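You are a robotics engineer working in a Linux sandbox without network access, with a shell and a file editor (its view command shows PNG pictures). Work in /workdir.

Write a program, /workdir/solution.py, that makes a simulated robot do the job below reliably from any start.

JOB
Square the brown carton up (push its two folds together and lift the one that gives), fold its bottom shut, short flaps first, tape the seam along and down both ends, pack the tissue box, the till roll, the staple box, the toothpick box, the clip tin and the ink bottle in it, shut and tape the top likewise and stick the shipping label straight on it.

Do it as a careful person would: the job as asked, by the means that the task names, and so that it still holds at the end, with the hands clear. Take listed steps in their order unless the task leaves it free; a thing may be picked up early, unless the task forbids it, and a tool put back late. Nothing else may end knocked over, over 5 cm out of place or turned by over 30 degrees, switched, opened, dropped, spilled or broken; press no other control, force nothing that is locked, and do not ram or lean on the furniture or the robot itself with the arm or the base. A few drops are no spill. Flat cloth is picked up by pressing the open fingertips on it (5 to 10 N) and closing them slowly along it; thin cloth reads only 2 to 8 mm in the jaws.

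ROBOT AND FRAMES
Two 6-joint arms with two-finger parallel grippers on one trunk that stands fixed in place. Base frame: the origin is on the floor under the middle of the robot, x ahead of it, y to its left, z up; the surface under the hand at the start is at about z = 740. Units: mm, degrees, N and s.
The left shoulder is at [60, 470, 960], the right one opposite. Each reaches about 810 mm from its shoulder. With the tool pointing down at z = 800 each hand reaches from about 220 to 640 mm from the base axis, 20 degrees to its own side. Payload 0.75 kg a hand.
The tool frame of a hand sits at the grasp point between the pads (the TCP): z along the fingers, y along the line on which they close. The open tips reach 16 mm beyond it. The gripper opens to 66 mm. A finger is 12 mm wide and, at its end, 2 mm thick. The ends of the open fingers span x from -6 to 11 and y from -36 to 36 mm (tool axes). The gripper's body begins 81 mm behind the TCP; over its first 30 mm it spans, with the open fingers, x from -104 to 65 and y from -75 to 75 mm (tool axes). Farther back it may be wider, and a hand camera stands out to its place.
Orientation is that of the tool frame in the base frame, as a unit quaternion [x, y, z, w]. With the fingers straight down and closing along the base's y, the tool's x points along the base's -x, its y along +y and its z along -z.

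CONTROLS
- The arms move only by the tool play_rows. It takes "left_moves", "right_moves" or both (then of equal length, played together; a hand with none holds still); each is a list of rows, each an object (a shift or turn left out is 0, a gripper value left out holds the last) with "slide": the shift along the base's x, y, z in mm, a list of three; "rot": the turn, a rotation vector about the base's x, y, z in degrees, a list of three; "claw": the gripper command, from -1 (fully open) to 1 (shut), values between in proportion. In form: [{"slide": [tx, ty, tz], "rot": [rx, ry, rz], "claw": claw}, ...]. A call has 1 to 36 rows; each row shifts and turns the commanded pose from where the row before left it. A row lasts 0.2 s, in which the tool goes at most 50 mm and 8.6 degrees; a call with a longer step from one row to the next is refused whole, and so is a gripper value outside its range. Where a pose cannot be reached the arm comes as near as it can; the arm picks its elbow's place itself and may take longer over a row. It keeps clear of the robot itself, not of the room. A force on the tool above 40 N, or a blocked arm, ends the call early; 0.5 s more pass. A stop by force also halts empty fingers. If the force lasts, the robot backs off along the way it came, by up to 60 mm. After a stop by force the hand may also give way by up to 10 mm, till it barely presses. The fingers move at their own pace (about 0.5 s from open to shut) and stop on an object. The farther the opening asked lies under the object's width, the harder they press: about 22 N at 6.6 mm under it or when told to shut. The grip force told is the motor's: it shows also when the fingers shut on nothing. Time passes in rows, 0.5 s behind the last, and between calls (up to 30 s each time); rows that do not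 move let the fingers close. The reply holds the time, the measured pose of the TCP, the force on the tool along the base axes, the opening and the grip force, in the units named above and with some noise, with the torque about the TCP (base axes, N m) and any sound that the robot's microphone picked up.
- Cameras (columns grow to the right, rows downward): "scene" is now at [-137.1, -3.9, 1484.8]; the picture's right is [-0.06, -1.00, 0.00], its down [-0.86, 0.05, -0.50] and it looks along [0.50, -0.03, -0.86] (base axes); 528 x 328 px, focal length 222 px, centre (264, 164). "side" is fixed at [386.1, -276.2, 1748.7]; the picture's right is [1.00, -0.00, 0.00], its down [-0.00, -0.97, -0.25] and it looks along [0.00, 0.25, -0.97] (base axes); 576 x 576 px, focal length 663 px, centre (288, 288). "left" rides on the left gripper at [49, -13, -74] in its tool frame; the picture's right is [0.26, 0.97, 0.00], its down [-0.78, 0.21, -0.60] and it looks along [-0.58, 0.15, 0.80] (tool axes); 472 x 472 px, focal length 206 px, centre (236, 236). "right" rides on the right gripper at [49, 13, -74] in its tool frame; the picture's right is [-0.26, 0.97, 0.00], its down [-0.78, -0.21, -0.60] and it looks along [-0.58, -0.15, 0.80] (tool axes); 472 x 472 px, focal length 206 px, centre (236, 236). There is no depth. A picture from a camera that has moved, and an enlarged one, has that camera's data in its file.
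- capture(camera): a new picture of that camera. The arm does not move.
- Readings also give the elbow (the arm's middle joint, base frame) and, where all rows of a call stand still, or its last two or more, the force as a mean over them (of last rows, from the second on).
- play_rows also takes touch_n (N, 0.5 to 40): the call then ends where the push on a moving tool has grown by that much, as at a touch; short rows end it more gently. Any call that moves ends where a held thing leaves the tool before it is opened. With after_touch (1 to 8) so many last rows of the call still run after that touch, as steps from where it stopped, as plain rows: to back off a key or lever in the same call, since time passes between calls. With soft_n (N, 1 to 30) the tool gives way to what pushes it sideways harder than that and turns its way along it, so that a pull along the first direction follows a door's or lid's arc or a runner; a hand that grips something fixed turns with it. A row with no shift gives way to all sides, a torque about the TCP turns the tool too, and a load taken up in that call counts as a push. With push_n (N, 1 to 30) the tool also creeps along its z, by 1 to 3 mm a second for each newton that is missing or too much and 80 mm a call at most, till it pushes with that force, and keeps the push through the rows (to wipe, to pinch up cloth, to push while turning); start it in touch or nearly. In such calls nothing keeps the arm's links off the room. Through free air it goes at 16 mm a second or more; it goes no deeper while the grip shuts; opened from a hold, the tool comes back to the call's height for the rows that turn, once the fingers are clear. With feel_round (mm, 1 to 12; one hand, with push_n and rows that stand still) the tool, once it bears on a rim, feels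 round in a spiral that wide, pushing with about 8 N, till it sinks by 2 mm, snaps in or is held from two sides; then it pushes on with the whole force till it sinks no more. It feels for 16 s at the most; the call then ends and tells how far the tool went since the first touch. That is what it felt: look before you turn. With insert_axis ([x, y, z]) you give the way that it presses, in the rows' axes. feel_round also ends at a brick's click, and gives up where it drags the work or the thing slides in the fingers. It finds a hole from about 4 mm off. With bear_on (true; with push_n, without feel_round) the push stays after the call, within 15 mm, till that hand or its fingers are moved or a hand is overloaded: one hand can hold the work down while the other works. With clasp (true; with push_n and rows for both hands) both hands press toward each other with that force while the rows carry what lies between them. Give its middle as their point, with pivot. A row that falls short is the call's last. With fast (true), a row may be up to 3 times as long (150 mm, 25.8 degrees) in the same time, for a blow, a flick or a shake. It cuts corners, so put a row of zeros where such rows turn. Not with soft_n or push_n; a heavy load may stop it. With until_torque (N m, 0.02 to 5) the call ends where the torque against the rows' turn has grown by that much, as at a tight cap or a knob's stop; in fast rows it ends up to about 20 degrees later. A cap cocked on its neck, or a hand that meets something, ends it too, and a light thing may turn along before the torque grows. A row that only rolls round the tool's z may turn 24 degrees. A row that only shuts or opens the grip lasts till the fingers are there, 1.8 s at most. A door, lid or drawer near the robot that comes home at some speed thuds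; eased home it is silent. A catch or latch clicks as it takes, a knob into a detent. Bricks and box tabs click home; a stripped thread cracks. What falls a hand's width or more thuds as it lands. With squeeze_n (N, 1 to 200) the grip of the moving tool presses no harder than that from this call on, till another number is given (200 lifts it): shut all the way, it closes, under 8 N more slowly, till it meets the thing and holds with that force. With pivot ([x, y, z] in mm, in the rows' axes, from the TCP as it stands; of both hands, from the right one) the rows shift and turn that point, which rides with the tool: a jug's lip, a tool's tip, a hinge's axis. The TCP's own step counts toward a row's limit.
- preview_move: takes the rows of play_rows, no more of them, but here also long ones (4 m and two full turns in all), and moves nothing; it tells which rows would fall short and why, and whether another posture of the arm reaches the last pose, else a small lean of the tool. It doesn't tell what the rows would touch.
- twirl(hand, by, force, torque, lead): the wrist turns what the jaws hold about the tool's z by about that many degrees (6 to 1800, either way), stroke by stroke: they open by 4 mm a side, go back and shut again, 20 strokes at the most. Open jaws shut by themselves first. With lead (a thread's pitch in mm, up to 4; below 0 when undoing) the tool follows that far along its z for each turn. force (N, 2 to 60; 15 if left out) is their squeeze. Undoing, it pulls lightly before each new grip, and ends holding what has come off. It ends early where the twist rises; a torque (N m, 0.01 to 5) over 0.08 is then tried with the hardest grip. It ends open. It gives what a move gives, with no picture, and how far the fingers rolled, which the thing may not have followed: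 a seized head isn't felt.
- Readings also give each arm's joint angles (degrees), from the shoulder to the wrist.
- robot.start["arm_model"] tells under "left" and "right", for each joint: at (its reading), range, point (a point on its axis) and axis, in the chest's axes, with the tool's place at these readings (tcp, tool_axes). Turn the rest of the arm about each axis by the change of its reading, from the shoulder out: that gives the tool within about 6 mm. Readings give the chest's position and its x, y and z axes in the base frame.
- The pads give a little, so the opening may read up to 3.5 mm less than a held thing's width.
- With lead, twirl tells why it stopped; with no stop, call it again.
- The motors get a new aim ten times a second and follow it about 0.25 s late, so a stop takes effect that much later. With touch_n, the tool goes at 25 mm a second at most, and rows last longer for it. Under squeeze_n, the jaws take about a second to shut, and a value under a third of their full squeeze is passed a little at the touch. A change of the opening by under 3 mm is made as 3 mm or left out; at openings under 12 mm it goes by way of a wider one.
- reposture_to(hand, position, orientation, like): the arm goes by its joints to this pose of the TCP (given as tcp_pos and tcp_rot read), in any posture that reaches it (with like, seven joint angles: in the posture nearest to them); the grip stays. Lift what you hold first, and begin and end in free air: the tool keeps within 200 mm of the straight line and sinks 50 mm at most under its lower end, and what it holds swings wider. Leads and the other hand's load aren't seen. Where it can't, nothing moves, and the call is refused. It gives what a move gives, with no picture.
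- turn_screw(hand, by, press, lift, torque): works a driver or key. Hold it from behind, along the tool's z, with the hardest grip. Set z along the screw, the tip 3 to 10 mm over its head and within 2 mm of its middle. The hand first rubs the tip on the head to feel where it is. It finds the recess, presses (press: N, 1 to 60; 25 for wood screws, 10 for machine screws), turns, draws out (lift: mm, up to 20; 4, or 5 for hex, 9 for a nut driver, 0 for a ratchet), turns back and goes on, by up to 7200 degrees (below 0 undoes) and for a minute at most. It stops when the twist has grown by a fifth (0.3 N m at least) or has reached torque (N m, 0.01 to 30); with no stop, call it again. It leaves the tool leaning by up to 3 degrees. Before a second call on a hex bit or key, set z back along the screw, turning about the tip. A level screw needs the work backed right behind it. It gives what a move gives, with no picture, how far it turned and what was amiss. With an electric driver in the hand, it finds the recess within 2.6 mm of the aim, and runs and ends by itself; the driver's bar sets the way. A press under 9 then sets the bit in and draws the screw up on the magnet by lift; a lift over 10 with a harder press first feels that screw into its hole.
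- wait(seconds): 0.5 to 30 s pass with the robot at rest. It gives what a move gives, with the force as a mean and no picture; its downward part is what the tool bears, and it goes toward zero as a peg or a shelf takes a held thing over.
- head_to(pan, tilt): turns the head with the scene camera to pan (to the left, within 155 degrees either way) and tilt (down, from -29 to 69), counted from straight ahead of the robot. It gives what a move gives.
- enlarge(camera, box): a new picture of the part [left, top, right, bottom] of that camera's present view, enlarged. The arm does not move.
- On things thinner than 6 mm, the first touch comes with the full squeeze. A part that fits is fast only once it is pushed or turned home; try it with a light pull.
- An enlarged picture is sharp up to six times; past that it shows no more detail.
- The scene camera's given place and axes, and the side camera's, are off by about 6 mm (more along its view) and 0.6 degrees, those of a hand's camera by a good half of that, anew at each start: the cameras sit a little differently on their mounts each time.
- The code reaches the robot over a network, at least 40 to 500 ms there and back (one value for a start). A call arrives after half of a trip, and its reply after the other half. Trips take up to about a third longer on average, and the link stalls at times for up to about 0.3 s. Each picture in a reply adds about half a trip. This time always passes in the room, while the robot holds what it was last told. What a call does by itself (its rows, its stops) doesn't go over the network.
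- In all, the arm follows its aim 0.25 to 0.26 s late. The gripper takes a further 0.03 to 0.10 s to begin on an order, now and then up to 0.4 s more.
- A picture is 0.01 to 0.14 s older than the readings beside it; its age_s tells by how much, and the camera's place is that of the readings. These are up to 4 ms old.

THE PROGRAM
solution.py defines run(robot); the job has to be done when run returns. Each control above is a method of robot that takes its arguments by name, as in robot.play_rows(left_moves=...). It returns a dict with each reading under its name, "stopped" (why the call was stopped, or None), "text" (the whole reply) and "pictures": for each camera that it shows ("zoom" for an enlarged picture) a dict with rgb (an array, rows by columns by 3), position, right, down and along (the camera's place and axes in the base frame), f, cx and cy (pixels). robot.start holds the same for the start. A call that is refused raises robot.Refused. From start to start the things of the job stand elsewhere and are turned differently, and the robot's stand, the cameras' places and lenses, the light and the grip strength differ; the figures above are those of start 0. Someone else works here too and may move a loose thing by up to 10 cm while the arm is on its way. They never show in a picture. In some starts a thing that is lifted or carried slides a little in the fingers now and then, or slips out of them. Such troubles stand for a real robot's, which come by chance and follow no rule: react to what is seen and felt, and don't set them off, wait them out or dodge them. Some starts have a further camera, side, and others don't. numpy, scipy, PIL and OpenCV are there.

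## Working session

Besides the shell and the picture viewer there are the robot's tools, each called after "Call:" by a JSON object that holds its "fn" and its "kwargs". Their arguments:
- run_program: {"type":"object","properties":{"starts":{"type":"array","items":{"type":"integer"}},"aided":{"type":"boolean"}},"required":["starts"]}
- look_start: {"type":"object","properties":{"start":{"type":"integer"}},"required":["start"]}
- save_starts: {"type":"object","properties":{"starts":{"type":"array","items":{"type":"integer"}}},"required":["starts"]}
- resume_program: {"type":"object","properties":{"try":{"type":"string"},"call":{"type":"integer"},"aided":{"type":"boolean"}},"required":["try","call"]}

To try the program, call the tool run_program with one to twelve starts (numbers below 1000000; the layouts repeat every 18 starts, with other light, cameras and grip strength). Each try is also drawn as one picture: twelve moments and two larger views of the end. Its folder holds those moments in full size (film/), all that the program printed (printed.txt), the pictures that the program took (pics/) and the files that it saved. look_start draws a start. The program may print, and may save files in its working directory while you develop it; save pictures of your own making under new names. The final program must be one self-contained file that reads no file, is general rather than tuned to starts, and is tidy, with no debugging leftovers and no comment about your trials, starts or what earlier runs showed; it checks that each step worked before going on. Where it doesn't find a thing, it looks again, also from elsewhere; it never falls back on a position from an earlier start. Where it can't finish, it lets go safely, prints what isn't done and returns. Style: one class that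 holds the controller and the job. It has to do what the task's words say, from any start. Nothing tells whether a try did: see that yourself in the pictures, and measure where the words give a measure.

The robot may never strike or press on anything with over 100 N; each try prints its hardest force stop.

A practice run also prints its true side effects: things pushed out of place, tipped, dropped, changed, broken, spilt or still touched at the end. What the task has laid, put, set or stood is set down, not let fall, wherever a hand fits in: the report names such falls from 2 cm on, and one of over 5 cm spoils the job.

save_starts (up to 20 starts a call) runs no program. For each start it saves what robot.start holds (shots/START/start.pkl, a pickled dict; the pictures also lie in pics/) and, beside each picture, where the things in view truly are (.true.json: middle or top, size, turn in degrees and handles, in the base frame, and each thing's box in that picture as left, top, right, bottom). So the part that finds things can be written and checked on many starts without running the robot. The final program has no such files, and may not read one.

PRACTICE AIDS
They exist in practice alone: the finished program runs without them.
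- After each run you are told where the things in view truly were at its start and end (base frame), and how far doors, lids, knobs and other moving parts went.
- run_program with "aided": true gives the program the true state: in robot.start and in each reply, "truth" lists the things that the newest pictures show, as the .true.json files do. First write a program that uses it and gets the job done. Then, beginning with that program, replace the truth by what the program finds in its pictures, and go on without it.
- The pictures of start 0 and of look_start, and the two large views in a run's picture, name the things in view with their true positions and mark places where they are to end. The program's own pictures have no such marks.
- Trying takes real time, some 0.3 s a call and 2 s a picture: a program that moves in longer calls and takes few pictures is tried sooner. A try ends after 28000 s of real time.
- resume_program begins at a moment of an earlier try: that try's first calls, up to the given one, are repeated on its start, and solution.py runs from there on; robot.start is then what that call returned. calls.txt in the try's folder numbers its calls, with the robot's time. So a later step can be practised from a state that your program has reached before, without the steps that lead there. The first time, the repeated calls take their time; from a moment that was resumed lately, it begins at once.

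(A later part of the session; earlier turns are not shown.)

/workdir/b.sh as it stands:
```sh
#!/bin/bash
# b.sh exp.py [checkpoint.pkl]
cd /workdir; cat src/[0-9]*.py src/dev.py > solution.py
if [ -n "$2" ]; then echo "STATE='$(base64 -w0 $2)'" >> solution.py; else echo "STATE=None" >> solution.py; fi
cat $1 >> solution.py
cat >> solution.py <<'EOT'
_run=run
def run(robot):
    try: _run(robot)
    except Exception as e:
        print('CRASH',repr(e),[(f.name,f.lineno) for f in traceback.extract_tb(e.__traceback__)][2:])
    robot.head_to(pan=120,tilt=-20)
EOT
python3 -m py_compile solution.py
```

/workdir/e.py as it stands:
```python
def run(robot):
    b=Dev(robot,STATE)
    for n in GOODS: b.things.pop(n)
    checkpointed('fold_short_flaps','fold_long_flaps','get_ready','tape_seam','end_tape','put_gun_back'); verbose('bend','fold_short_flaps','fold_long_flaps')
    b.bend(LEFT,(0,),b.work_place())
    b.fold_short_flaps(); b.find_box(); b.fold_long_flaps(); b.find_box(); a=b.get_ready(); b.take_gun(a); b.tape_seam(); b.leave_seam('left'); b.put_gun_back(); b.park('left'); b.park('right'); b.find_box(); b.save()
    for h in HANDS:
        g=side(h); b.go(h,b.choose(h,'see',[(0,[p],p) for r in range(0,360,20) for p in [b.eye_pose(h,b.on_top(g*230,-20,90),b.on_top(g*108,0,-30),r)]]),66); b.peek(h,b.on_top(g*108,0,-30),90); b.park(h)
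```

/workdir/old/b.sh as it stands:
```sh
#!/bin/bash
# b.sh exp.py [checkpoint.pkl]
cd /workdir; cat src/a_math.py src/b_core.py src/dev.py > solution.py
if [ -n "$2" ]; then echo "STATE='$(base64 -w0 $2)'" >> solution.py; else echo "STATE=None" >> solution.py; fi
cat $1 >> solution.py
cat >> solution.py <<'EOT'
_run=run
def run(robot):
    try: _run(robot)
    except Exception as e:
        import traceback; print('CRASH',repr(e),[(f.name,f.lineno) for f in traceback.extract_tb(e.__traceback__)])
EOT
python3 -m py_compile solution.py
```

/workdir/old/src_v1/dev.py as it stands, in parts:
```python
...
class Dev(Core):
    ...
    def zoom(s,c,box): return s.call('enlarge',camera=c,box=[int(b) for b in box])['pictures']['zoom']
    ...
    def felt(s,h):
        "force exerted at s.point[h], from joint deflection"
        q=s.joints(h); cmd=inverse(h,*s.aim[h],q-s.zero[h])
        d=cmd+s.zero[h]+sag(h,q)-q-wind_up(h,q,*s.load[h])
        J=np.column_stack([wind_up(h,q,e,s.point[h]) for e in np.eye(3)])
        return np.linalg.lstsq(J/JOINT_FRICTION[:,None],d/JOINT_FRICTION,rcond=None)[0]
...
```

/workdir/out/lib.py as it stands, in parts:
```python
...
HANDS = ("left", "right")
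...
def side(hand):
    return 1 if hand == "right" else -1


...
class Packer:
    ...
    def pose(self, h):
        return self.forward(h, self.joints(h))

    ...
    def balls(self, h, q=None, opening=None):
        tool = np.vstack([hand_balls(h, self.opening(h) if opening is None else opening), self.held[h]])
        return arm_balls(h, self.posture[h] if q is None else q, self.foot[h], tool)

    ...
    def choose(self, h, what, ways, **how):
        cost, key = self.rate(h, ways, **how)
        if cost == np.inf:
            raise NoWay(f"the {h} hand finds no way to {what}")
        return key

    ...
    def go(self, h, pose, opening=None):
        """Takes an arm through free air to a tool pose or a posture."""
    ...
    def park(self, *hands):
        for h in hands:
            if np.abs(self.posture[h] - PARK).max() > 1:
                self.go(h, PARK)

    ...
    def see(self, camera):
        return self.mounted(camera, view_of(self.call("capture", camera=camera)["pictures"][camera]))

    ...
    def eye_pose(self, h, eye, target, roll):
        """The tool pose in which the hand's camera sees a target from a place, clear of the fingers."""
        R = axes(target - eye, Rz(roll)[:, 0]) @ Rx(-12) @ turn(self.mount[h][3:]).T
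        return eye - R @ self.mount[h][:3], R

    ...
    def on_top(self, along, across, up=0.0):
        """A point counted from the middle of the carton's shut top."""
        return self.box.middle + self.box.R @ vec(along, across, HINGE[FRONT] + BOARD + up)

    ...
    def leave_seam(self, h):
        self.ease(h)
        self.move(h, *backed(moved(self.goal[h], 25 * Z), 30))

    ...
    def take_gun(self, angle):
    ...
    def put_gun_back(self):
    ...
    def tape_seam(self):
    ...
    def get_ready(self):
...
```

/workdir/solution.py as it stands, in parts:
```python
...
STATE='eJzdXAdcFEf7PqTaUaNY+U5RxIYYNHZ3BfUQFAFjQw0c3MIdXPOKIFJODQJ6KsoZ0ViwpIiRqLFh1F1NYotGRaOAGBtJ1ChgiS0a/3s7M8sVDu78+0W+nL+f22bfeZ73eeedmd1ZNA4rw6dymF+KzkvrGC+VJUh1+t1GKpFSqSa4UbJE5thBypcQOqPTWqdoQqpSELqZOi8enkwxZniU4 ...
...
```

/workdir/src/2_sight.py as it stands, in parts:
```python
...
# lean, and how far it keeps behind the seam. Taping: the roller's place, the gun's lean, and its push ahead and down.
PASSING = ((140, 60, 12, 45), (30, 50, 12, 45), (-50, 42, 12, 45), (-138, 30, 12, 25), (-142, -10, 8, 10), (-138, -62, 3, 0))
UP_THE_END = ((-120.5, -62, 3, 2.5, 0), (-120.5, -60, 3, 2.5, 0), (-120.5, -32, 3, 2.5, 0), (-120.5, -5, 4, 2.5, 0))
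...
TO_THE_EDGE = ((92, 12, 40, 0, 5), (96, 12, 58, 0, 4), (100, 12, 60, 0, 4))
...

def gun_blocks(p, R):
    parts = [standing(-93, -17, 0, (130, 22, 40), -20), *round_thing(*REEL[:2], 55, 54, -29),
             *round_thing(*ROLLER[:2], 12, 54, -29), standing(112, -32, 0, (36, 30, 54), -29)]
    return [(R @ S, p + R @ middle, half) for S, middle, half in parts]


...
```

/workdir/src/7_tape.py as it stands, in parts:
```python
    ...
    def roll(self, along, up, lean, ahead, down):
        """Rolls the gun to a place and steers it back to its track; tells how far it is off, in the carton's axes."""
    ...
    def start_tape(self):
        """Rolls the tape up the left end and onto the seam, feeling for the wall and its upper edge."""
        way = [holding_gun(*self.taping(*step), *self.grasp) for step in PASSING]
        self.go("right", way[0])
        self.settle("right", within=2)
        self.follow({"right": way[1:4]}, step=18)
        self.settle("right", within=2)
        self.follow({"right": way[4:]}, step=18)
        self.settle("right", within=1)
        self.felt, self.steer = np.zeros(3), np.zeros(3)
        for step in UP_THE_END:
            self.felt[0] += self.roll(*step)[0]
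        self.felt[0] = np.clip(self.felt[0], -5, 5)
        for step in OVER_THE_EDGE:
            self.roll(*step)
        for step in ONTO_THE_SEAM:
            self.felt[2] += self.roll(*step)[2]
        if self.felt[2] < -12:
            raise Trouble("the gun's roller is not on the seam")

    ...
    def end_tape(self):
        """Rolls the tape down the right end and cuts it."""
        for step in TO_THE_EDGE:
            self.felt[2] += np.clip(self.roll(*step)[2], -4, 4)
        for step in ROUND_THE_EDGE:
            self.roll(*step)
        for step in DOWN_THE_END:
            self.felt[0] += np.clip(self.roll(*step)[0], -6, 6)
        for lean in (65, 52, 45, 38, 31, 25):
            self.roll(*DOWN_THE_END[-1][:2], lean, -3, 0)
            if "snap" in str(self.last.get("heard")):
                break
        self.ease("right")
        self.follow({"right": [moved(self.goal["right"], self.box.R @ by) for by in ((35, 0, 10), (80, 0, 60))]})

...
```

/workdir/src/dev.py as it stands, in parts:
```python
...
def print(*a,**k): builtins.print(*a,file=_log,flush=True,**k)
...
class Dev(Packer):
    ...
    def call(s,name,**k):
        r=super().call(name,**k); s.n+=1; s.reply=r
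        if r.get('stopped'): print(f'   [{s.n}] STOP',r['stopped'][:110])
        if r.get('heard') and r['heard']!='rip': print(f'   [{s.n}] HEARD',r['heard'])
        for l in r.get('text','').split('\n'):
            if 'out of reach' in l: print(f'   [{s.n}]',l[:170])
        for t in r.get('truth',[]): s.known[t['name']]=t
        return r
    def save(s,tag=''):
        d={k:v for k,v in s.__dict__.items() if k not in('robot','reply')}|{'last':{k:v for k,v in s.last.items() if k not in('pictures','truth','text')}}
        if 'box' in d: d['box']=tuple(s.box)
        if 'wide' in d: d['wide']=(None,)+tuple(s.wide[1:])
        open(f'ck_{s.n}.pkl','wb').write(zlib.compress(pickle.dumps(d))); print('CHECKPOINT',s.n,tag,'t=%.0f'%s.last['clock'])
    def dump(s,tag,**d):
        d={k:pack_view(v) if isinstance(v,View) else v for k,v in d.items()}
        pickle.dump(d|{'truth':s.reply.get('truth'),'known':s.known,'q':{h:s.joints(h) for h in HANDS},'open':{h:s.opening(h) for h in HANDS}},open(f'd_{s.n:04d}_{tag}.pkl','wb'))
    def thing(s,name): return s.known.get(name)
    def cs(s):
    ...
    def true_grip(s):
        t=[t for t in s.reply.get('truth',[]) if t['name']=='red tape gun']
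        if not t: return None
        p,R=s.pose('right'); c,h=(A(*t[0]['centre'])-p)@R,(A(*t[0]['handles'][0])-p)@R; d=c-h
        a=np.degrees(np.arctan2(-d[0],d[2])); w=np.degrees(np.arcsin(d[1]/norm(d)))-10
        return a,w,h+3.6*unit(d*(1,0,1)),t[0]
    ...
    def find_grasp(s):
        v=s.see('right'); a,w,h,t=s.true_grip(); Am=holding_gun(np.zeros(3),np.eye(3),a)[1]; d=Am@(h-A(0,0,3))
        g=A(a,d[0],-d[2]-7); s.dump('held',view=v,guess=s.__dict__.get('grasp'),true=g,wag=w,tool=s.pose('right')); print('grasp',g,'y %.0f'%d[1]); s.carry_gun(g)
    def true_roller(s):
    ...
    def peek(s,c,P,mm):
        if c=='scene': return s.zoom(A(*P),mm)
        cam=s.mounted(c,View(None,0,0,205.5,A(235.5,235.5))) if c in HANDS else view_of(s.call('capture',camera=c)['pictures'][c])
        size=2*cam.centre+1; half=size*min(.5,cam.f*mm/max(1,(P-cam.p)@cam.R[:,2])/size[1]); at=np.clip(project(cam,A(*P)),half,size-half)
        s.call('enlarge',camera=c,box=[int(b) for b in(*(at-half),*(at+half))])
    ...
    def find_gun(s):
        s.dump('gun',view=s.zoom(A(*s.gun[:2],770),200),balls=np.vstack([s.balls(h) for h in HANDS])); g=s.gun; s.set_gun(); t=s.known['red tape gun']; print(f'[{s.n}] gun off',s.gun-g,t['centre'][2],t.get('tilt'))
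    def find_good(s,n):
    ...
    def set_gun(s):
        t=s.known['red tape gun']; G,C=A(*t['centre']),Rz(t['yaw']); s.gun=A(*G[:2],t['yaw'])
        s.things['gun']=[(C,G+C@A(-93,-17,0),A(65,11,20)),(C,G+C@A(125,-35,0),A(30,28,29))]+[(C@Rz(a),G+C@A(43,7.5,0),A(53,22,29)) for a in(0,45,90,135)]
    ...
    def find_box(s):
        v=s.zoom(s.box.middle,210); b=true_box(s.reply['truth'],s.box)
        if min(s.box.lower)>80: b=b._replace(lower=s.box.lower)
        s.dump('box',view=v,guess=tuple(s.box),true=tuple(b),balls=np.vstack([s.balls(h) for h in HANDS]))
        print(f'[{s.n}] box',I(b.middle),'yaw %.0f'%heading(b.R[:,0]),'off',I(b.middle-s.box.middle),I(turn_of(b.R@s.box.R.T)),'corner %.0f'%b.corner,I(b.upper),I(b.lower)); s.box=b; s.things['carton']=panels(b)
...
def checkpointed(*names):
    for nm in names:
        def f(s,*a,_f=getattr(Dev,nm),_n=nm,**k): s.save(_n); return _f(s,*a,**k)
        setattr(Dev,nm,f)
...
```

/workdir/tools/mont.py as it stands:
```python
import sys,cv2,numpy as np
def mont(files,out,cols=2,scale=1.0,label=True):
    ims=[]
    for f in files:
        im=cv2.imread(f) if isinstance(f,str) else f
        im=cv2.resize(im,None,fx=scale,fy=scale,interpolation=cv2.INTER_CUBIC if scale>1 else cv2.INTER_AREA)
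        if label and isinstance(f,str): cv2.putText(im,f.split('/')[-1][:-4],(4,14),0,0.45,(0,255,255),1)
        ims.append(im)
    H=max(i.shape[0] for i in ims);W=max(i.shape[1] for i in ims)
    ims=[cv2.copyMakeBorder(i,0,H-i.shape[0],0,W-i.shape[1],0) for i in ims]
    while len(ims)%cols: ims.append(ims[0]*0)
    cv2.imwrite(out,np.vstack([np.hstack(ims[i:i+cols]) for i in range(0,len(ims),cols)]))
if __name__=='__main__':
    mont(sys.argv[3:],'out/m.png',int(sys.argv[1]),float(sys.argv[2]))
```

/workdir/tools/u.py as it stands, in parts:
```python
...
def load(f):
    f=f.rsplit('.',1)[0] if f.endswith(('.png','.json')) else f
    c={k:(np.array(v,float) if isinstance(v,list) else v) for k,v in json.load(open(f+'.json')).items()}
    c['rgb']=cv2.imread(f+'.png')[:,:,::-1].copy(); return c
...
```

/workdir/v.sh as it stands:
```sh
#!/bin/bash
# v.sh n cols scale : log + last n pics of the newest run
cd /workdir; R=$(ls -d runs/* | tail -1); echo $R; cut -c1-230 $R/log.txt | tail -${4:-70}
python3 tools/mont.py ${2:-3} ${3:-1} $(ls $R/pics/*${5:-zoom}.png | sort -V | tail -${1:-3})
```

View /workdir/out/m.png

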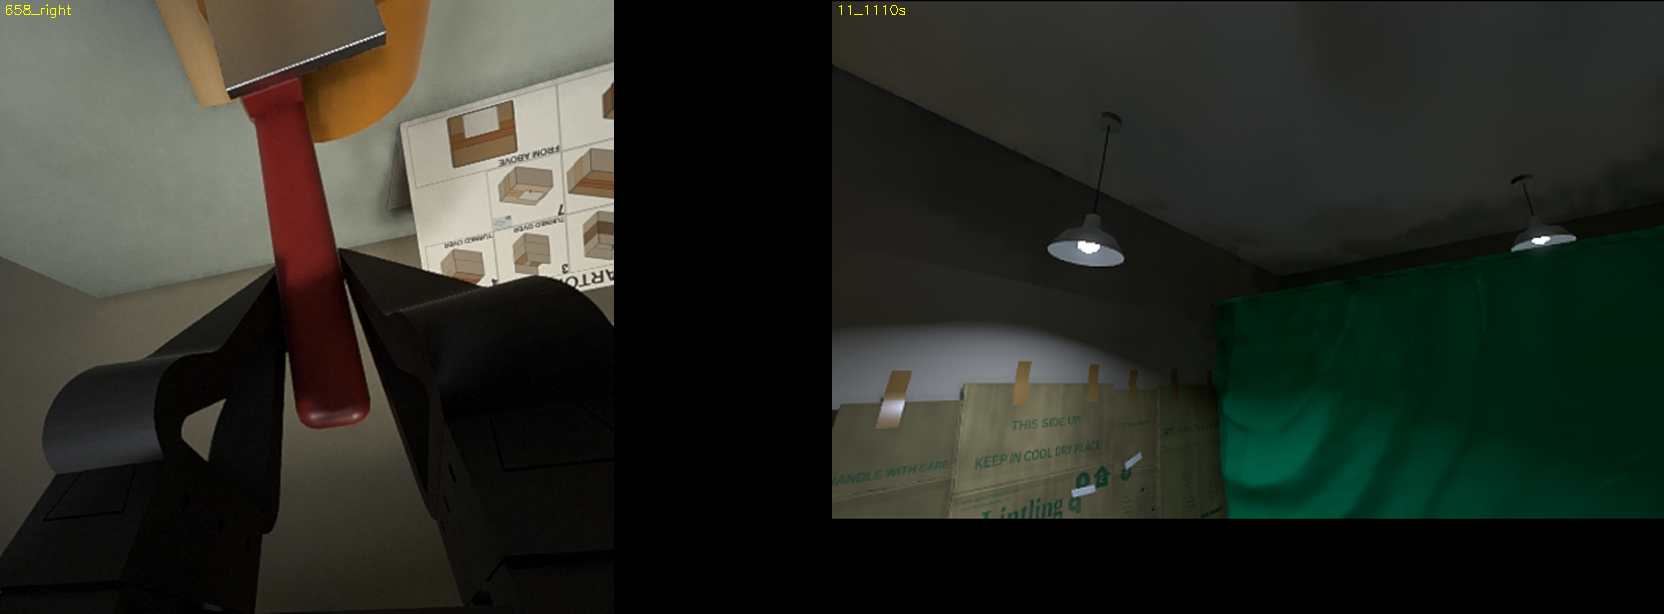

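```bash
cd /workdir && python3 - <<'E'
p='src/dev.py'; s=open(p).read()
s=s.replace("v=s.see('right'); a,w,h,t=s.true_grip();","v=s.see('right'); hv=s.zoom(s.pose('right')[0]-110*Z,190); a,w,h,t=s.true_grip();").replace("s.dump('held',view=v,","s.dump('held',view=v,head=hv,balls=np.vstack([s.balls(h) for h in HANDS]),")
open(p,'w').write(s)
E
sed -i '/b.things.pop/d; /b.bend(/d; s/b.fold_short_flaps(); b.find_box(); b.fold_long_flaps(); b.find_box(); //' e.py; ./b.sh e.py runs/091_start10/ck_565.pkl
```

```text
(no output)
```

Call:
{"fn": "resume_program", "kwargs": {"try": "091_start10", "call": 565, "aided": true}}

```text
start 10: the program ran to its end; ended at 1110 s after 20 calls; force stops 0; side effects: tc carton back top is still touched; tc carton front top is still touched; tc gun is still touched; picture: runs/092_start10/film.png
truly, at the start (base frame, mm): tissue box middle [453.0, 236.0, 768.0], turned 7.0 degrees; brown carton inside top [436.0, -119.0, 823.0], turned -101.0 degrees; till roll middle [473.0, 81.0, 776.0], turned -83.0 degrees; staple box middle [357.0, 224.0, 761.0], turned 7.0 degrees; toothpick box middle [377.0, 69.0, 763.0], turned 7.0 degrees; clip tin middle [367.0, 146.0, 762.0], turned -83.0 degrees; ink bottle middle [463.0, 159.0, 779.0], turned -83.0 degrees; shipping label middle [577.0, 173.0, 823.0], turned -83.0 degrees; brown carton left bottom flap middle [399.0, -86.0, 748.0], turned to 0.0 degrees (shut 90.0, open 0.0); brown carton front bottom flap middle [390.0, -110.0, 742.0], turned to 0.0 degrees (shut 90.0, open 0.0); goods board middle [498.0, 163.0, 744.0], turned -83.0 degrees; brown carton left wall middle [485.0, -103.0, 748.0], turned to 2.0 degrees (shut 90.0, open 0.0); brown carton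 back bottom flap middle [359.0, -267.0, 751.0], turned to 0.0 degrees (shut 90.0, open 0.0); brown carton back wall middle [449.0, -285.0, 751.0], turned to 178.0 degrees (shut 90.0, open 0.0); label feeder middle [603.0, 176.0, 785.0], turned -83.0 degrees; brown carton left top flap middle [570.0, -120.0, 748.0], turned to 0.0 degrees (shut 90.0, open 0.0)
truly, at the end (base frame, mm): brown carton middle [463.0, -184.0, 792.0], turned -96.0 degrees; tissue box middle [402.0, -230.0, 767.0], turned -50.0 degrees; brown carton inside top [382.0, -175.0, 748.0], turned -96.0 degrees; till roll middle [426.0, -118.0, 776.0], turned -103.0 degrees; staple box middle [362.0, -122.0, 760.0], turned 126.0 degrees; toothpick box middle [362.0, -120.0, 788.0], turned 126.0 degrees; clip tin middle [403.0, -226.0, 801.0], turned 171.0 degrees; ink bottle middle [332.0, -170.0, 775.0], turned 42.0 degrees; shipping label middle [577.0, 174.0, 823.0], turned -83.0 degrees; brown carton back top flap middle [341.0, -167.0, 843.0], turned to 90.3 degrees (shut 90.0, open 0.0); brown carton front top flap middle [423.0, -180.0, 843.0], turned to 90.3 degrees (shut 90.0, open 0.0); brown carton left top flap middle [388.0, -108.0, 839.0], turned to 90.0 degrees (shut 90.0, open 0.0); brown carton right top flap middle [375.0, -239.0, 839.0], turned to 90.0 degrees (shut 90.0, open 0.0); brown carton back wall middle [301.0, -163.0, 792.0], turned to 88.9 degrees (shut 90.0, open 0.0); brown carton back bottom flap middle [341.0, -167.0, 742.0], turned to 90.0 degrees (shut 90.0, open 0.0); brown carton left wall middle [393.0, -67.0, 792.0], turned to 91.1 degrees (shut 90.0, open 0.0)
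truly, parts that move: brown carton left bottom flap turns from 90 (shut) to 0 (open) degrees: 0 at the start, 0 to 89.9 on the way, 89.8 at the end; brown carton front bottom flap turns from 90 (shut) to 0 (open) degrees: 0 at the start, 0 to 90.2 on the way, 90.1 at the end; brown carton left wall turns from 90 (shut) to 0 (open) degrees: 2 at the start, 2 to 91.1 on the way, 91.1 at the end; brown carton back bottom flap turns from 90 (shut) to 0 (open) degrees: 0 at the start, 0 to 90.2 on the way, 90 at the end; brown carton back wall turns from 90 (shut) to 0 (open) degrees: 178 at the start, 88.9 to 178 on the way, 88.9 at the end; brown carton left top flap turns from 90 (shut) to 0 (open) degrees: 0 at the start, -0.2 to 96.4 on the way, 90 at the end; brown carton right top flap turns from 90 (shut) to 0 (open) degrees: 0.4 at the start, 0.4 to 104.4 on the way, 90 at the end; brown carton right wall turns from 90 (shut) to 0 (open) degrees: 91.1 at the start, 91.1 to 91.1 on the way, 91.1 at the end
```

```bash
cd /workdir && ./v.sh 3 3 1 120
```

```text
runs/092_start10
CHECKPOINT 565 get_ready t=1061
[578] grip right 21.7 32.6
CRASH TypeError('cannot unpack non-iterable NoneType object') [('take_gun', 1201), ('hang_gun', 1183), ('find_grasp', 1498)]
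```

View /workdir/out/m.png

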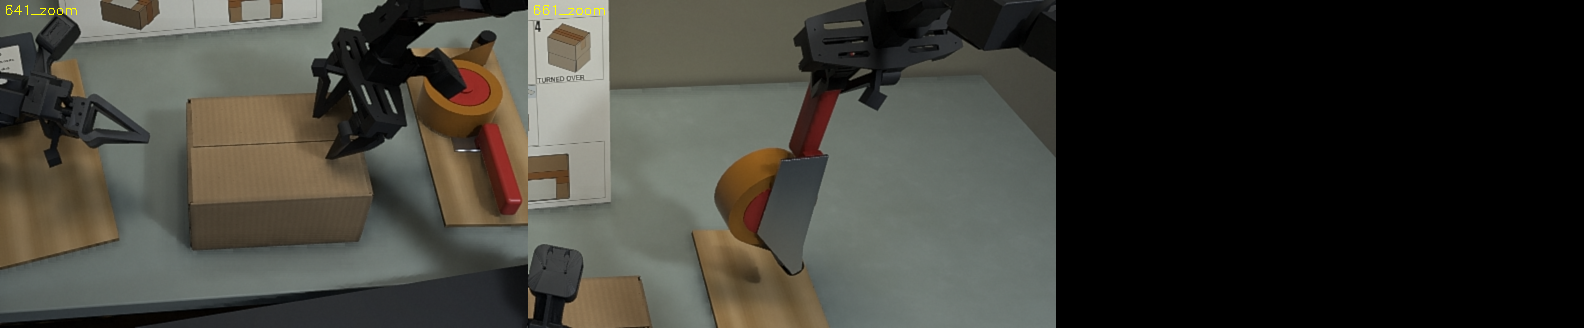

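```bash
cd /workdir && ls runs/092_start10/pics; ls shots/*/pics/*side.png | wc -l; ls shots/10/pics
```

```text
641_zoom.json
641_zoom.png
660_right.json
660_right.png
661_zoom.json
661_zoom.png
18
000_left.json
000_left.png
000_left.true.json
000_right.json
000_right.png
000_right.true.json
000_scene.json
000_scene.png
000_scene.true.json
000_side.json
000_side.png
000_side.true.json
```

```bash
cd /workdir && ls runs/*/d_*held* ; python3 - <<'E'
import pickle,glob
for f in sorted(glob.glob('/workdir/runs/*/d_*held*'))[:3]:
    d=pickle.load(open(f,'rb')); print([t for t in d['truth'] if 'gun' in t['name']], d['true'])
E
cat > e.py <<'E'
def run(robot):
    for c in('scene','side','left','right'):
        r=robot.capture(camera=c); print(c,[t['name'] for t in r['truth'] if 'carton' not in t['name']],[t for t in r['truth'] if t['name'].endswith('gun')])
E
./b.sh e.py
```

```text
runs/068_start10/d_0206_held.pkl
runs/069_start10/d_0207_held.pkl
runs/069_start10/d_0209_held.pkl
runs/069_start10/d_0211_held.pkl
runs/069_start10/d_0213_held.pkl
runs/069_start10/d_0216_held.pkl
runs/069_start10/d_0218_held.pkl
runs/069_start10/d_0220_held.pkl
runs/069_start10/d_0222_held.pkl
runs/069_start10/d_0224_held.pkl
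runs/069_start10/d_0226_held.pkl
runs/072_start10/d_0227_held.pkl
runs/073_start10/d_0227_held.pkl
runs/075_start10/d_0227_held.pkl
runs/076_start10/d_0258_held.pkl
runs/080_start10/d_0248_held.pkl
runs/081_start10/d_0277_held.pkl
runs/082_start10/d_0315_held.pkl
runs/082_start10/d_0319_held.pklTraceback (most recent call last):
  File "<stdin>", line 3, in <module>
KeyError: 'true'
```

Call:
{"fn": "resume_program", "kwargs": {"try": "092_start10", "call": 584, "aided": true}}

```text
start 10: the program ran to its end; ended at 1112 s after 5 calls; force stops 0; side effects: tc carton back top is still touched; tc carton front top is still touched; tc gun is still touched; picture: runs/093_start10/film.png
truly, at the start (base frame, mm): tissue box middle [453.0, 236.0, 768.0], turned 7.0 degrees; brown carton inside top [436.0, -119.0, 823.0], turned -101.0 degrees; till roll middle [473.0, 81.0, 776.0], turned -83.0 degrees; staple box middle [357.0, 224.0, 761.0], turned 7.0 degrees; toothpick box middle [377.0, 69.0, 763.0], turned 7.0 degrees; clip tin middle [367.0, 146.0, 762.0], turned -83.0 degrees; ink bottle middle [463.0, 159.0, 779.0], turned -83.0 degrees; shipping label middle [577.0, 173.0, 823.0], turned -83.0 degrees; brown carton left bottom flap middle [399.0, -86.0, 748.0], turned to 0.0 degrees (shut 90.0, open 0.0); brown carton front bottom flap middle [390.0, -110.0, 742.0], turned to 0.0 degrees (shut 90.0, open 0.0); goods board middle [498.0, 163.0, 744.0], turned -83.0 degrees; brown carton left wall middle [485.0, -103.0, 748.0], turned to 2.0 degrees (shut 90.0, open 0.0); brown carton back bottom flap middle [359.0, -267.0, 751.0], turned to 0.0 degrees (shut 90.0, open 0.0); brown carton back wall middle [449.0, -285.0, 751.0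], turned to 178.0 degrees (shut 90.0, open 0.0); label feeder middle [603.0, 176.0, 785.0], turned -83.0 degrees; brown carton left top flap middle [570.0, -120.0, 748.0], turned to 0.0 degrees (shut 90.0, open 0.0)
truly, at the end (base frame, mm): brown carton middle [463.0, -184.0, 792.0], turned -96.0 degrees; shipping label middle [577.0, 174.0, 823.0], turned -83.0 degrees; brown carton back top flap middle [341.0, -167.0, 843.0], turned to 90.3 degrees (shut 90.0, open 0.0); brown carton front top flap middle [423.0, -180.0, 843.0], turned to 90.3 degrees (shut 90.0, open 0.0); brown carton left top flap middle [388.0, -108.0, 839.0], turned to 90.0 degrees (shut 90.0, open 0.0); brown carton right top flap middle [375.0, -239.0, 839.0], turned to 90.0 degrees (shut 90.0, open 0.0); brown carton right wall middle [370.0, -280.0, 792.0], turned to 91.1 degrees (shut 90.0, open 0.0); red tape gun middle [482.0, -452.0, 960.0], turned 178.0 degrees; tape gun board middle [441.0, -483.0, 744.0], turned -99.0 degrees; goods board middle [497.0, 165.0, 744.0], turned -83.0 degrees; label feeder middle [602.0, 177.0, 785.0], turned -83.0 degrees; carton leaflet middle [806.0, -126.0, 873.0], turned -92.0 degrees
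truly, parts that move: brown carton left bottom flap turns from 90 (shut) to 0 (open) degrees: 0 at the start, 0 to 89.8 on the way, 89.7 at the end; brown carton front bottom flap turns from 90 (shut) to 0 (open) degrees: 0 at the start, 0 to 0 on the way, 0 at the end; brown carton left wall turns from 90 (shut) to 0 (open) degrees: 2 at the start, 2 to 91.1 on the way, 91.1 at the end; brown carton back bottom flap turns from 90 (shut) to 0 (open) degrees: 0 at the start, 0 to 90 on the way, 90 at the end; brown carton back wall turns from 90 (shut) to 0 (open) degrees: 178 at the start, 88.9 to 178 on the way, 88.9 at the end; brown carton left top flap turns from 90 (shut) to 0 (open) degrees: 0 at the start, 0 to 90 on the way, 90 at the end; brown carton right top flap turns from 90 (shut) to 0 (open) degrees: 89.7 at the start, 89.7 to 90 on the way, 90 at the end; brown carton front top flap turns from 90 (shut) to 0 (open) degrees: 89.6 at the start, 89.6 to 90.3 on the way, 90.3 at the end
```

```bash
cd /workdir && cat runs/093*/log.txt
```

```text
scene ['staple box', 'toothpick box', 'shipping label', 'red tape gun', 'tape gun board', 'goods board'] [{'name': 'red tape gun', 'centre': [482.0, -452.0, 960.0], 'size': [307.0, 125.0, 58.0], 'yaw': 178.0, 'tilt': 92, 'foot_top_z': [805.0, 1115.0], 'handles': [[485.0, -470.0, 1053.0]]}]
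side ['staple box', 'toothpick box', 'shipping label', 'red tape gun', 'tape gun board', 'goods board'] [{'name': 'red tape gun', 'centre': [482.0, -452.0, 960.0], 'size': [307.0, 125.0, 58.0], 'yaw': 178.0, 'tilt': 92, 'foot_top_z': [805.0, 1115.0], 'handles': [[485.0, -470.0, 1053.0]]}]
left ['staple box', 'toothpick box', 'shipping label', 'red tape gun', 'tape gun board', 'goods board', 'label feeder'] [{'name': 'red tape gun', 'centre': [482.0, -452.0, 960.0], 'size': [307.0, 125.0, 58.0], 'yaw': 178.0, 'tilt': 92, 'foot_top_z': [805.0, 1115.0], 'handles': [[485.0, -470.0, 1053.0]]}]
right ['shipping label', 'red tape gun', 'tape gun board', 'goods board', 'label feeder'] [{'name': 'red tape gun', 'centre': [482.0, -452.0, 960.0], 'size': [307.0, 125.0, 58.0], 'yaw': 178.0, 'tilt': 92, 'foot_top_z': [805.0, 1115.0], 'handles': [[485.0, -470.0, 1053.0]]}]
```

```bash
cd /workdir && python3 - <<'E'
p='src/dev.py'; s=open(p).read()
s=s.replace("a,w,h,t=s.true_grip();","s.need('red tape gun'); a,w,h,t=s.true_grip();")
s=s.replace("; g=s.gun; s.set_gun();","; g=s.gun; s.need('red tape gun'); s.set_gun();")
s=s.replace("    def thing(s,name)","""    def need(s,name):
        for c in('scene','left','right','side'):
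            if any(t['name']==name for t in s.reply.get('truth',[])): return True
            try: s.call('capture',camera=c)
            except Exception: pass
    def thing(s,name)""")
open(p,'w').write(s)
E
cat > e.py <<'E'
def run(robot):
    b=Dev(robot,STATE)
    checkpointed('tape_seam','end_tape','put_gun_back')
    a=b.get_ready(); b.take_gun(a); b.tape_seam(); b.leave_seam('left'); b.put_gun_back(); b.park('left'); b.park('right'); b.find_box(); b.save()
    for h in HANDS:
        g=side(h); b.go(h,b.choose(h,'see',[(0,[p],p) for r in range(0,360,20) for p in [b.eye_pose(h,b.on_top(g*230,-20,90),b.on_top(g*108,0,-30),r)]]),66); b.peek(h,b.on_top(g*108,0,-30),90); b.park(h)
E
./b.sh e.py runs/091_start10/ck_565.pkl
```

```text
(no output)
```

Call:
{"fn": "resume_program", "kwargs": {"try": "091_start10", "call": 565, "aided": true}}

```text
start 10: the program ran to its end; ended at 1263 s after 93 calls; force stops 0; side effects: none; picture: runs/094_start10/film.png
truly, at the start (base frame, mm): tissue box middle [453.0, 236.0, 768.0], turned 7.0 degrees; brown carton inside top [436.0, -119.0, 823.0], turned -101.0 degrees; till roll middle [473.0, 81.0, 776.0], turned -83.0 degrees; staple box middle [357.0, 224.0, 761.0], turned 7.0 degrees; toothpick box middle [377.0, 69.0, 763.0], turned 7.0 degrees; clip tin middle [367.0, 146.0, 762.0], turned -83.0 degrees; ink bottle middle [463.0, 159.0, 779.0], turned -83.0 degrees; shipping label middle [577.0, 173.0, 823.0], turned -83.0 degrees; brown carton left bottom flap middle [399.0, -86.0, 748.0], turned to 0.0 degrees (shut 90.0, open 0.0); brown carton front bottom flap middle [390.0, -110.0, 742.0], turned to 0.0 degrees (shut 90.0, open 0.0); goods board middle [498.0, 163.0, 744.0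], turned -83.0 degrees; brown carton left wall middle [485.0, -103.0, 748.0], turned to 2.0 degrees (shut 90.0, open 0.0); brown carton back bottom flap middle [359.0, -267.0, 751.0], turned to 0.0 degrees (shut 90.0, open 0.0); brown carton back wall middle [449.0, -285.0, 751.0], turned to 178.0 degrees (shut 90.0, open 0.0); label feeder middle [603.0, 176.0, 785.0], turned -83.0 degrees; brown carton left top flap middle [570.0, -120.0, 748.0], turned to 0.0 degrees (shut 90.0, open 0.0)
truly, at the end (base frame, mm): brown carton middle [462.0, -180.0, 792.0], turned -96.0 degrees; shipping label middle [577.0, 174.0, 823.0], turned -83.0 degrees; red tape gun middle [435.0, -471.0, 777.0], turned -10.0 degrees; tape gun board middle [441.0, -483.0, 744.0], turned -99.0 degrees; brown carton right wall middle [369.0, -276.0, 792.0], turned to 91.1 degrees (shut 90.0, open 0.0); brown carton right top flap middle [374.0, -236.0, 839.0], turned to 90.0 degrees (shut 90.0, open 0.0); brown carton back top flap middle [340.0, -164.0, 843.0], turned to 90.3 degrees (shut 90.0, open 0.0); brown carton front top flap middle [421.0, -176.0, 843.0], turned to 90.3 degrees (shut 90.0, open 0.0); brown carton right bottom flap middle [374.0, -236.0, 745.0], turned to 89.7 degrees (shut 90.0, open 0.0)
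truly, parts that move: brown carton left bottom flap turns from 90 (shut) to 0 (open) degrees: 0 at the start, 0 to 89.8 on the way, 89.7 at the end; brown carton front bottom flap turns from 90 (shut) to 0 (open) degrees: 0 at the start, 0 to 0 on the way, 0 at the end; brown carton left wall turns from 90 (shut) to 0 (open) degrees: 2 at the start, 2 to 91.1 on the way, 91.1 at the end; brown carton back bottom flap turns from 90 (shut) to 0 (open) degrees: 0 at the start, 0 to 90 on the way, 90 at the end; brown carton back wall turns from 90 (shut) to 0 (open) degrees: 178 at the start, 88.9 to 178 on the way, 88.9 at the end; brown carton left top flap turns from 90 (shut) to 0 (open) degrees: 0 at the start, 0 to 90 on the way, 90 at the end; brown carton right top flap turns from 90 (shut) to 0 (open) degrees: 89.7 at the start, 89.7 to 90 on the way, 90 at the end; brown carton front top flap turns from 90 (shut) to 0 (open) degrees: 89.6 at the start, 89.6 to 90.3 on the way, 90.3 at the end
```

```bash
cd /workdir && ./v.sh 3 3 1 120
```

```text
runs/094_start10
[579] grip right 21.7 32.8
grasp [-33.3  21.3  -8.1] y 0
CHECKPOINT 585 tape_seam t=1107
[596] -120.5 -62 3 2.5 0 off [ 6  3 -5] felt [0 0 0] steer [ 0 -2  3]  
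[597] -120.5 -60 3 2.5 0 off [ 5  0 -3] felt [6 0 0] steer [ 0 -2  5]  
[598] -120.5 -32 3 2.5 0 off [ 5 -3 -3] felt [11  0  0] steer [0 0 7]  
[599] -120.5 -5 4 2.5 0 off [ 4 -2 -2] felt [16  0  0] steer [0 1 8]  rip
[600] -118 6 5 2 0 off [14  5  5] felt [5 0 0] steer [ 0 -2  5]  
[601] -110 14 6 1.2 0 off [10  0 -3] felt [5 0 0] steer [ 0 -2  7]  
[602] -98 15 7 0.3 0 off [ 3 -4 -1] felt [5 0 0] steer [0 1 7]  
[603] -96 12 7 0 3 off [ 2 -5 -1] felt [5 0 0] steer [-1  4  7]  
[604] -93 12 7 0 7 off [-1 -5  0] felt [ 5  0 -1] steer [0 7 7]  rip
[605] -91 12 7 0 11 off [-3 -5  0] felt [ 5  0 -1] steer [ 2 10  7]  
[607] -60 12 8 0 11 off [-5 -7  0] felt [ 5  0 -1] steer [ 5 14  7]  rip
   [608] HEARD rip, rip
[608] -20 12 8 0 11 off [-3 -2  0] felt [ 5  0 -1] steer [ 7 15  7]  rip, rip
[609] 25 12 12 0 9 off [0 2 0] felt [ 5  0 -1] steer [ 6 14  7]  rip
[610] 70 12 20 0 7 off [ 6  4 -1] felt [ 5  0 -1] steer [ 3 11  7]  rip
CHECKPOINT 616 end_tape t=1165
   [617] HEARD snap, rip
[617] 92 12 40 0 5 off [ 6  6 -2] felt [ 5  0 -2] steer [0 8 7]  snap, rip
[618] 96 12 58 0 4 off [-1  4 -2] felt [ 5  0 -4] steer [0 6 7]  
[619] 100 12 60 0 4 off [-3  2  0] felt [ 5  0 -6] steer [2 5 7]  
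[620] 130 14 66 0 0 off [-4  2  6] felt [ 5  0 -6] steer [5 3 4]  
[621] 138 0 74 0 0 off [-2  0  3] felt [ 5  0 -6] steer [6 3 2]  
[622] 136 -22 80 0 0 off [1 3 3] felt [ 5  0 -6] steer [5 1 0]  
[623] 120.5 -22 80 -1.5 0 off [1 1 3] felt [ 5  0 -6] steer [ 5  1 -2]  rip
[624] 120.5 -22 80 -4 0 off [-1 -2  2] felt [ 6  0 -6] steer [ 5  2 -3]  
[625] 120.5 -35 80 -4 0 off [ 0 -1  1] felt [ 5  0 -6] steer [ 5  3 -4]  
[626] 120.5 -48 80 -4 0 off [ 0 -1  1] felt [ 6  0 -6] steer [ 5  3 -4]  rip
   [627] HEARD snap, rip
[627] 120.5 -60 80 -4 0 off [ 0 -1  0] felt [ 5  0 -6] steer [ 5  4 -5]  snap, rip
[628] 120.5 -60 65 -3 0 off [-4  0 -1] felt [ 5  0 -6] steer [ 5  4 -4]  rip
[629] 120.5 -60 52 -3 0 off [-7 -1  0] felt [ 5  0 -6] steer [ 5  5 -4]  
[630] 120.5 -60 45 -3 0 off [-10   1   0] felt [ 5  0 -6] steer [ 5  4 -4]  
   [631] HEARD snap
[631] 120.5 -60 38 -3 0 off [-6  6  2] felt [ 5  0 -6] steer [ 5  1 -5]  snap
CHECKPOINT 633 put_gun_back t=1206
grasp [22.6 27.1 -0.9] y 1
[648] gun off [-8.  2.  0.] 777.0 0
[651] box [ 381 -170  792] yaw -96 off [-1  4  0] [0 0 0] corner 89 [90 90 90 90] [90 90 90 90]
CHECKPOINT 651  t=1243
```

View /workdir/out/m.png

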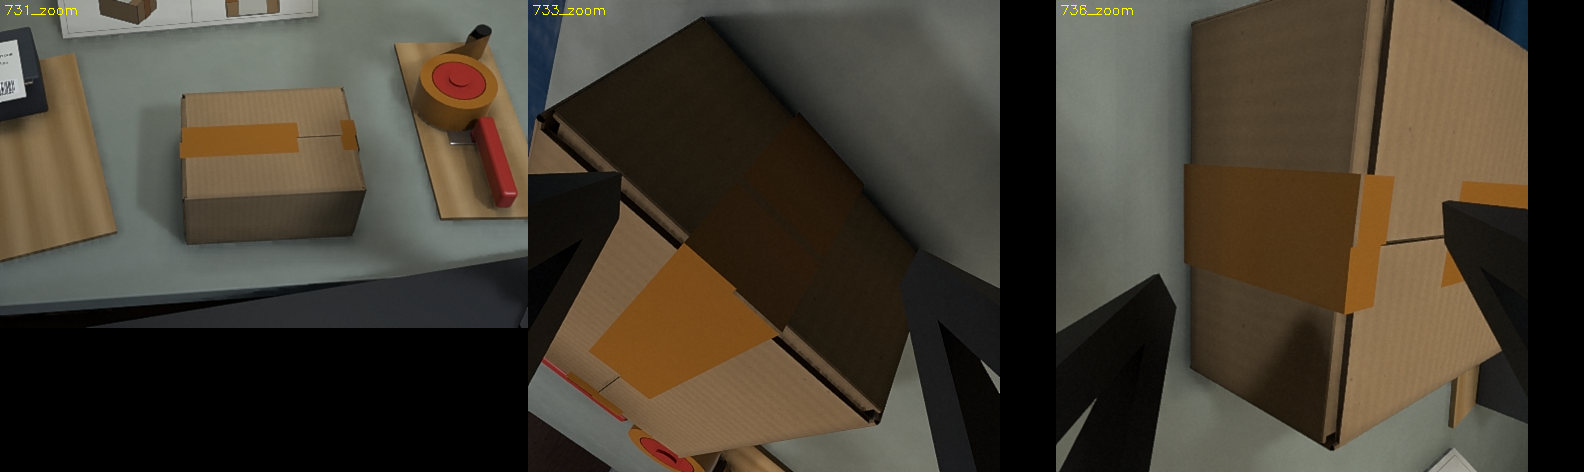

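```bash
cd /workdir && python3 - <<'E'
p='src/2_sight.py'; s=open(p).read()
a=s.index('PASSING = '); b=s.index('def gun_blocks')
s=s[:a]+'''PASSING = ((140, 60, 12, 45), (30, 50, 12, 45), (-50, 42, 12, 45), (-138, 30, 12, 25), (-142, -10, 8, 10), (-138, -56, 3, 0))
UP_THE_END = ((-120.5, -56, 3, 3, 0),) * 3 + ((-120.5, -32, 3, 3, 0), (-120.5, -5, 4, 3, 0))
OVER_THE_EDGE = ((-118, 6, 5, 2, 0), (-110, 14, 6, 1.2, 0), (-100, 15, 7, 0.3, 0))
ONTO_THE_SEAM = ((-98, 12, 7, 0, 4), (-96, 12, 7, 0, 9), (-93, 12, 7, 0, 13))
ALONG_THE_SEAM = tuple((along, 12, 8, 0, 13) for along in (-60, -20, 20, 55, 82, 96))
ROUND_THE_EDGE = ((98, 14, 9, 0, 0), (106, 26, 25, 0, 0), (122, 22, 55, 0, 0), (136, 6, 74, 0, 0), (134, -14, 80, 0, 0))
DOWN_THE_END = ((120.5, -14, 80, -1.5, 0), *((120.5, up, 80, -4, 0) for up in (-14, -28, -42, -56)))


'''+s[b:]
open(p,'w').write(s)
p='src/7_tape.py'; s=open(p).read()
s=s.replace('''        for step in TO_THE_EDGE:
            self.felt[2] += np.clip(self.roll(*step)[2], -4, 4)
''','')
s=s.replace('''        for step in ONTO_THE_SEAM:
''','''        self.steer[2] /= 2
        for step in ONTO_THE_SEAM:
''')
open(p,'w').write(s)
E
sed -i 's/a=b.get_ready(); b.take_gun(a); /Dev.watch=True; /' e.py; ./b.sh e.py runs/094_start10/ck_585.pkl
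```

```text
(no output)
```

Call:
{"fn": "resume_program", "kwargs": {"try": "094_start10", "call": 585, "aided": true}}

```text
start 10: the program ran to its end; ended at 1143 s after 29 calls; force stops 0; side effects: tc carton back top is still touched; tc carton front top is still touched; tc gun is still touched; picture: runs/095_start10/film.png
truly, at the start (base frame, mm): tissue box middle [453.0, 236.0, 768.0], turned 7.0 degrees; brown carton inside top [436.0, -119.0, 823.0], turned -101.0 degrees; till roll middle [473.0, 81.0, 776.0], turned -83.0 degrees; staple box middle [357.0, 224.0, 761.0], turned 7.0 degrees; toothpick box middle [377.0, 69.0, 763.0], turned 7.0 degrees; clip tin middle [367.0, 146.0, 762.0], turned -83.0 degrees; ink bottle middle [463.0, 159.0, 779.0], turned -83.0 degrees; shipping label middle [577.0, 173.0, 823.0], turned -83.0 degrees; brown carton left bottom flap middle [399.0, -86.0, 748.0], turned to 0.0 degrees (shut 90.0, open 0.0); brown carton front bottom flap middle [390.0, -110.0, 742.0], turned to 0.0 degrees (shut 90.0, open 0.0); goods board middle [498.0, 163.0, 744.0], turned -83.0 degrees; brown carton left wall middle [485.0, -103.0, 748.0], turned to 2.0 degrees (shut 90.0, open 0.0); brown carton back bottom flap middle [359.0, -267.0, 751.0], turned to 0.0 degrees (shut 90.0, open 0.0); brown carton back wall middle [449.0, -285.0, 751.0], turned to 178.0 degrees (shut 90.0, open 0.0); label feeder middle [603.0, 176.0, 785.0], turned -83.0 degrees; brown carton left top flap middle [570.0, -120.0, 748.0], turned to 0.0 degrees (shut 90.0, open 0.0)
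truly, at the end (base frame, mm): brown carton middle [463.0, -184.0, 792.0], turned -96.0 degrees; shipping label middle [577.0, 174.0, 823.0], turned -83.0 degrees; brown carton back top flap middle [341.0, -168.0, 843.0], turned to 90.3 degrees (shut 90.0, open 0.0); brown carton front top flap middle [423.0, -180.0, 843.0], turned to 90.3 degrees (shut 90.0, open 0.0); brown carton left top flap middle [388.0, -108.0, 839.0], turned to 90.0 degrees (shut 90.0, open 0.0); brown carton right top flap middle [375.0, -240.0, 839.0], turned to 90.0 degrees (shut 90.0, open 0.0); brown carton back wall middle [301.0, -163.0, 792.0], turned to 88.9 degrees (shut 90.0, open 0.0); brown carton left wall middle [393.0, -67.0, 792.0], turned to 91.1 degrees (shut 90.0, open 0.0); brown carton left bottom flap middle [388.0, -108.0, 745.0], turned to 89.7 degrees (shut 90.0, open 0.0); brown carton right wall middle [370.0, -280.0, 792.0], turned to 91.1 degrees (shut 90.0, open 0.0); red tape gun middle [390.0, -37.0, 966.0], turned 92.0 degrees; tape gun board middle [441.0, -483.0, 744.0], turned -99.0 degrees; goods board middle [497.0, 165.0, 744.0], turned -83.0 degrees; label feeder middle [602.0, 177.0, 785.0], turned -83.0 degrees; carton leaflet middle [806.0, -126.0, 873.0], turned -92.0 degrees
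truly, parts that move: brown carton left bottom flap turns from 90 (shut) to 0 (open) degrees: 0 at the start, 0 to 89.8 on the way, 89.7 at the end; brown carton front bottom flap turns from 90 (shut) to 0 (open) degrees: 0 at the start, 0 to 0 on the way, 0 at the end; brown carton left wall turns from 90 (shut) to 0 (open) degrees: 2 at the start, 2 to 91.1 on the way, 91.1 at the end; brown carton back bottom flap turns from 90 (shut) to 0 (open) degrees: 0 at the start, 0 to 90 on the way, 90 at the end; brown carton back wall turns from 90 (shut) to 0 (open) degrees: 178 at the start, 88.9 to 178 on the way, 88.9 at the end; brown carton left top flap turns from 90 (shut) to 0 (open) degrees: 0 at the start, 0 to 90 on the way, 90 at the end; brown carton right top flap turns from 90 (shut) to 0 (open) degrees: 89.7 at the start, 89.7 to 90 on the way, 90 at the end; brown carton front top flap turns from 90 (shut) to 0 (open) degrees: 89.6 at the start, 89.6 to 90.3 on the way, 90.3 at the end
```

```bash
cd /workdir && ./v.sh 3 3 1 120
```

```text
runs/095_start10
CHECKPOINT 585 tape_seam t=1108
[592] -120.5 -56 3 3 0 off [ 8  2 -3] felt [0 0 0] steer [ 0 -1  2] TRUE [-122    0  -59] a=-34 wag=2 tilt=91 lean=3 yaw=-2 
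[594] -120.5 -56 3 3 0 off [ 7 -1 -2] felt [8 0 0] steer [ 0 -1  3] TRUE [-122    0  -59] a=-33 wag=4 tilt=90 lean=5 yaw=-2 rip
[596] -120.5 -56 3 3 0 off [ 5 -1  0] felt [15  0  0] steer [0 0 4] TRUE [-122    1  -56] a=-33 wag=5 tilt=90 lean=7 yaw=-2 
   [598] HEARD snap, rip
[598] -120.5 -32 3 3 0 off [ 5 -3 -1] felt [20  0  0] steer [0 2 4] TRUE [-124    3  -34] a=-32 wag=7 tilt=89 lean=8 yaw=-1 snap, rip
[600] -120.5 -5 4 3 0 off [ 1 -3  1] felt [25  0  0] steer [0 4 4] TRUE [-122    5   -2] a=-32 wag=7 tilt=88 lean=10 yaw=-1 rip
[602] -118 6 5 2 0 off [14  3  4] felt [5 0 0] steer [0 2 2] TRUE [-110   11    9] a=-32 wag=2 tilt=89 lean=6 yaw=-1 
[604] -110 14 6 1.2 0 off [ 8  2 -3] felt [5 0 0] steer [0 1 4] TRUE [-109   10   10] a=-32 wag=2 tilt=89 lean=7 yaw=-0 
[606] -100 15 7 0.3 0 off [ 4 -3 -1] felt [5 0 0] steer [0 3 5] TRUE [-105    6   13] a=-32 wag=2 tilt=89 lean=9 yaw=-0 
[608] -98 12 7 0 4 off [-4 -9 -4] felt [5 0 0] steer [2 8 2] TRUE [-111   -3    8] a=-32 wag=2 tilt=90 lean=10 yaw=0 
[610] -96 12 7 0 9 off [-10 -19 -10] felt [ 5  0 -4] steer [ 8 15  2] TRUE [-122  -13   -2] a=-32 wag=4 tilt=92 lean=13 yaw=-0 rip
[612] -93 12 7 0 13 off [  0 -25 -27] felt [  5   0 -14] steer [ 8 15  2] TRUE [-123  -12  -29] a=-30 wag=7 tilt=92 lean=14 yaw=-0 rip
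CRASH RuntimeError("the gun's roller is not on the seam") [('f', 1578), ('tape_seam', 1255), ('start_tape', 1252)]
```

View /workdir/out/m.png

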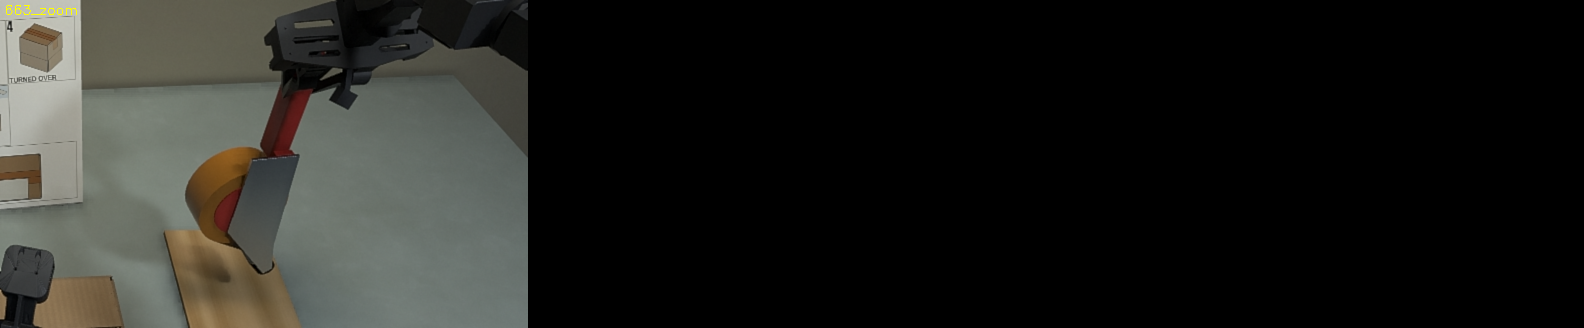

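```bash
cd /workdir && python3 - <<'E'
p='src/2_sight.py'; s=open(p).read()
a=s.index('PASSING = '); b=s.index('def gun_blocks')
s=s[:a]+'''PASSING = ((140, 60, 12, 45), (30, 50, 12, 45), (-50, 42, 12, 45), (-138, 30, 12, 25), (-142, -10, 8, 10), (-138, -46, 3, 0))
UP_THE_END = ((-120.5, -46, 3, 3, 0),) * 3 + ((-120.5, -25, 3, 3, 0), (-120.5, -4, 3, 3, 0))
OVER_THE_EDGE = ((-118, 6, 4, 2, 0), (-110, 16, 5, 1, 0), (-64, 22, 6, 0, 0), (-63, 10, 6, 0, 0.1))
ONTO_THE_SEAM = ((-60, 12, 7, 0, 4), (-56, 12, 7, 0, 9), (-52, 12, 7, 0, 13))
ALONG_THE_SEAM = tuple((along, 12, 7, 0, 13) for along in (-20, 20, 55, 82, 94))
ROUND_THE_EDGE = ((96, 14, 8, 0, 0), (106, 26, 25, 0, 0), (122, 22, 55, 0, 0), (136, 6, 74, 0, 0), (134, -14, 80, 0, 0))
DOWN_THE_END = ((120.5, -14, 80, -1.5, 0), *((120.5, up, 80, -4, 0) for up in (-14, -25, -36, -47)))


'''+s[b:]
open(p,'w').write(s)
E
./b.sh e.py runs/094_start10/ck_585.pkl
```

```text
(no output)
```

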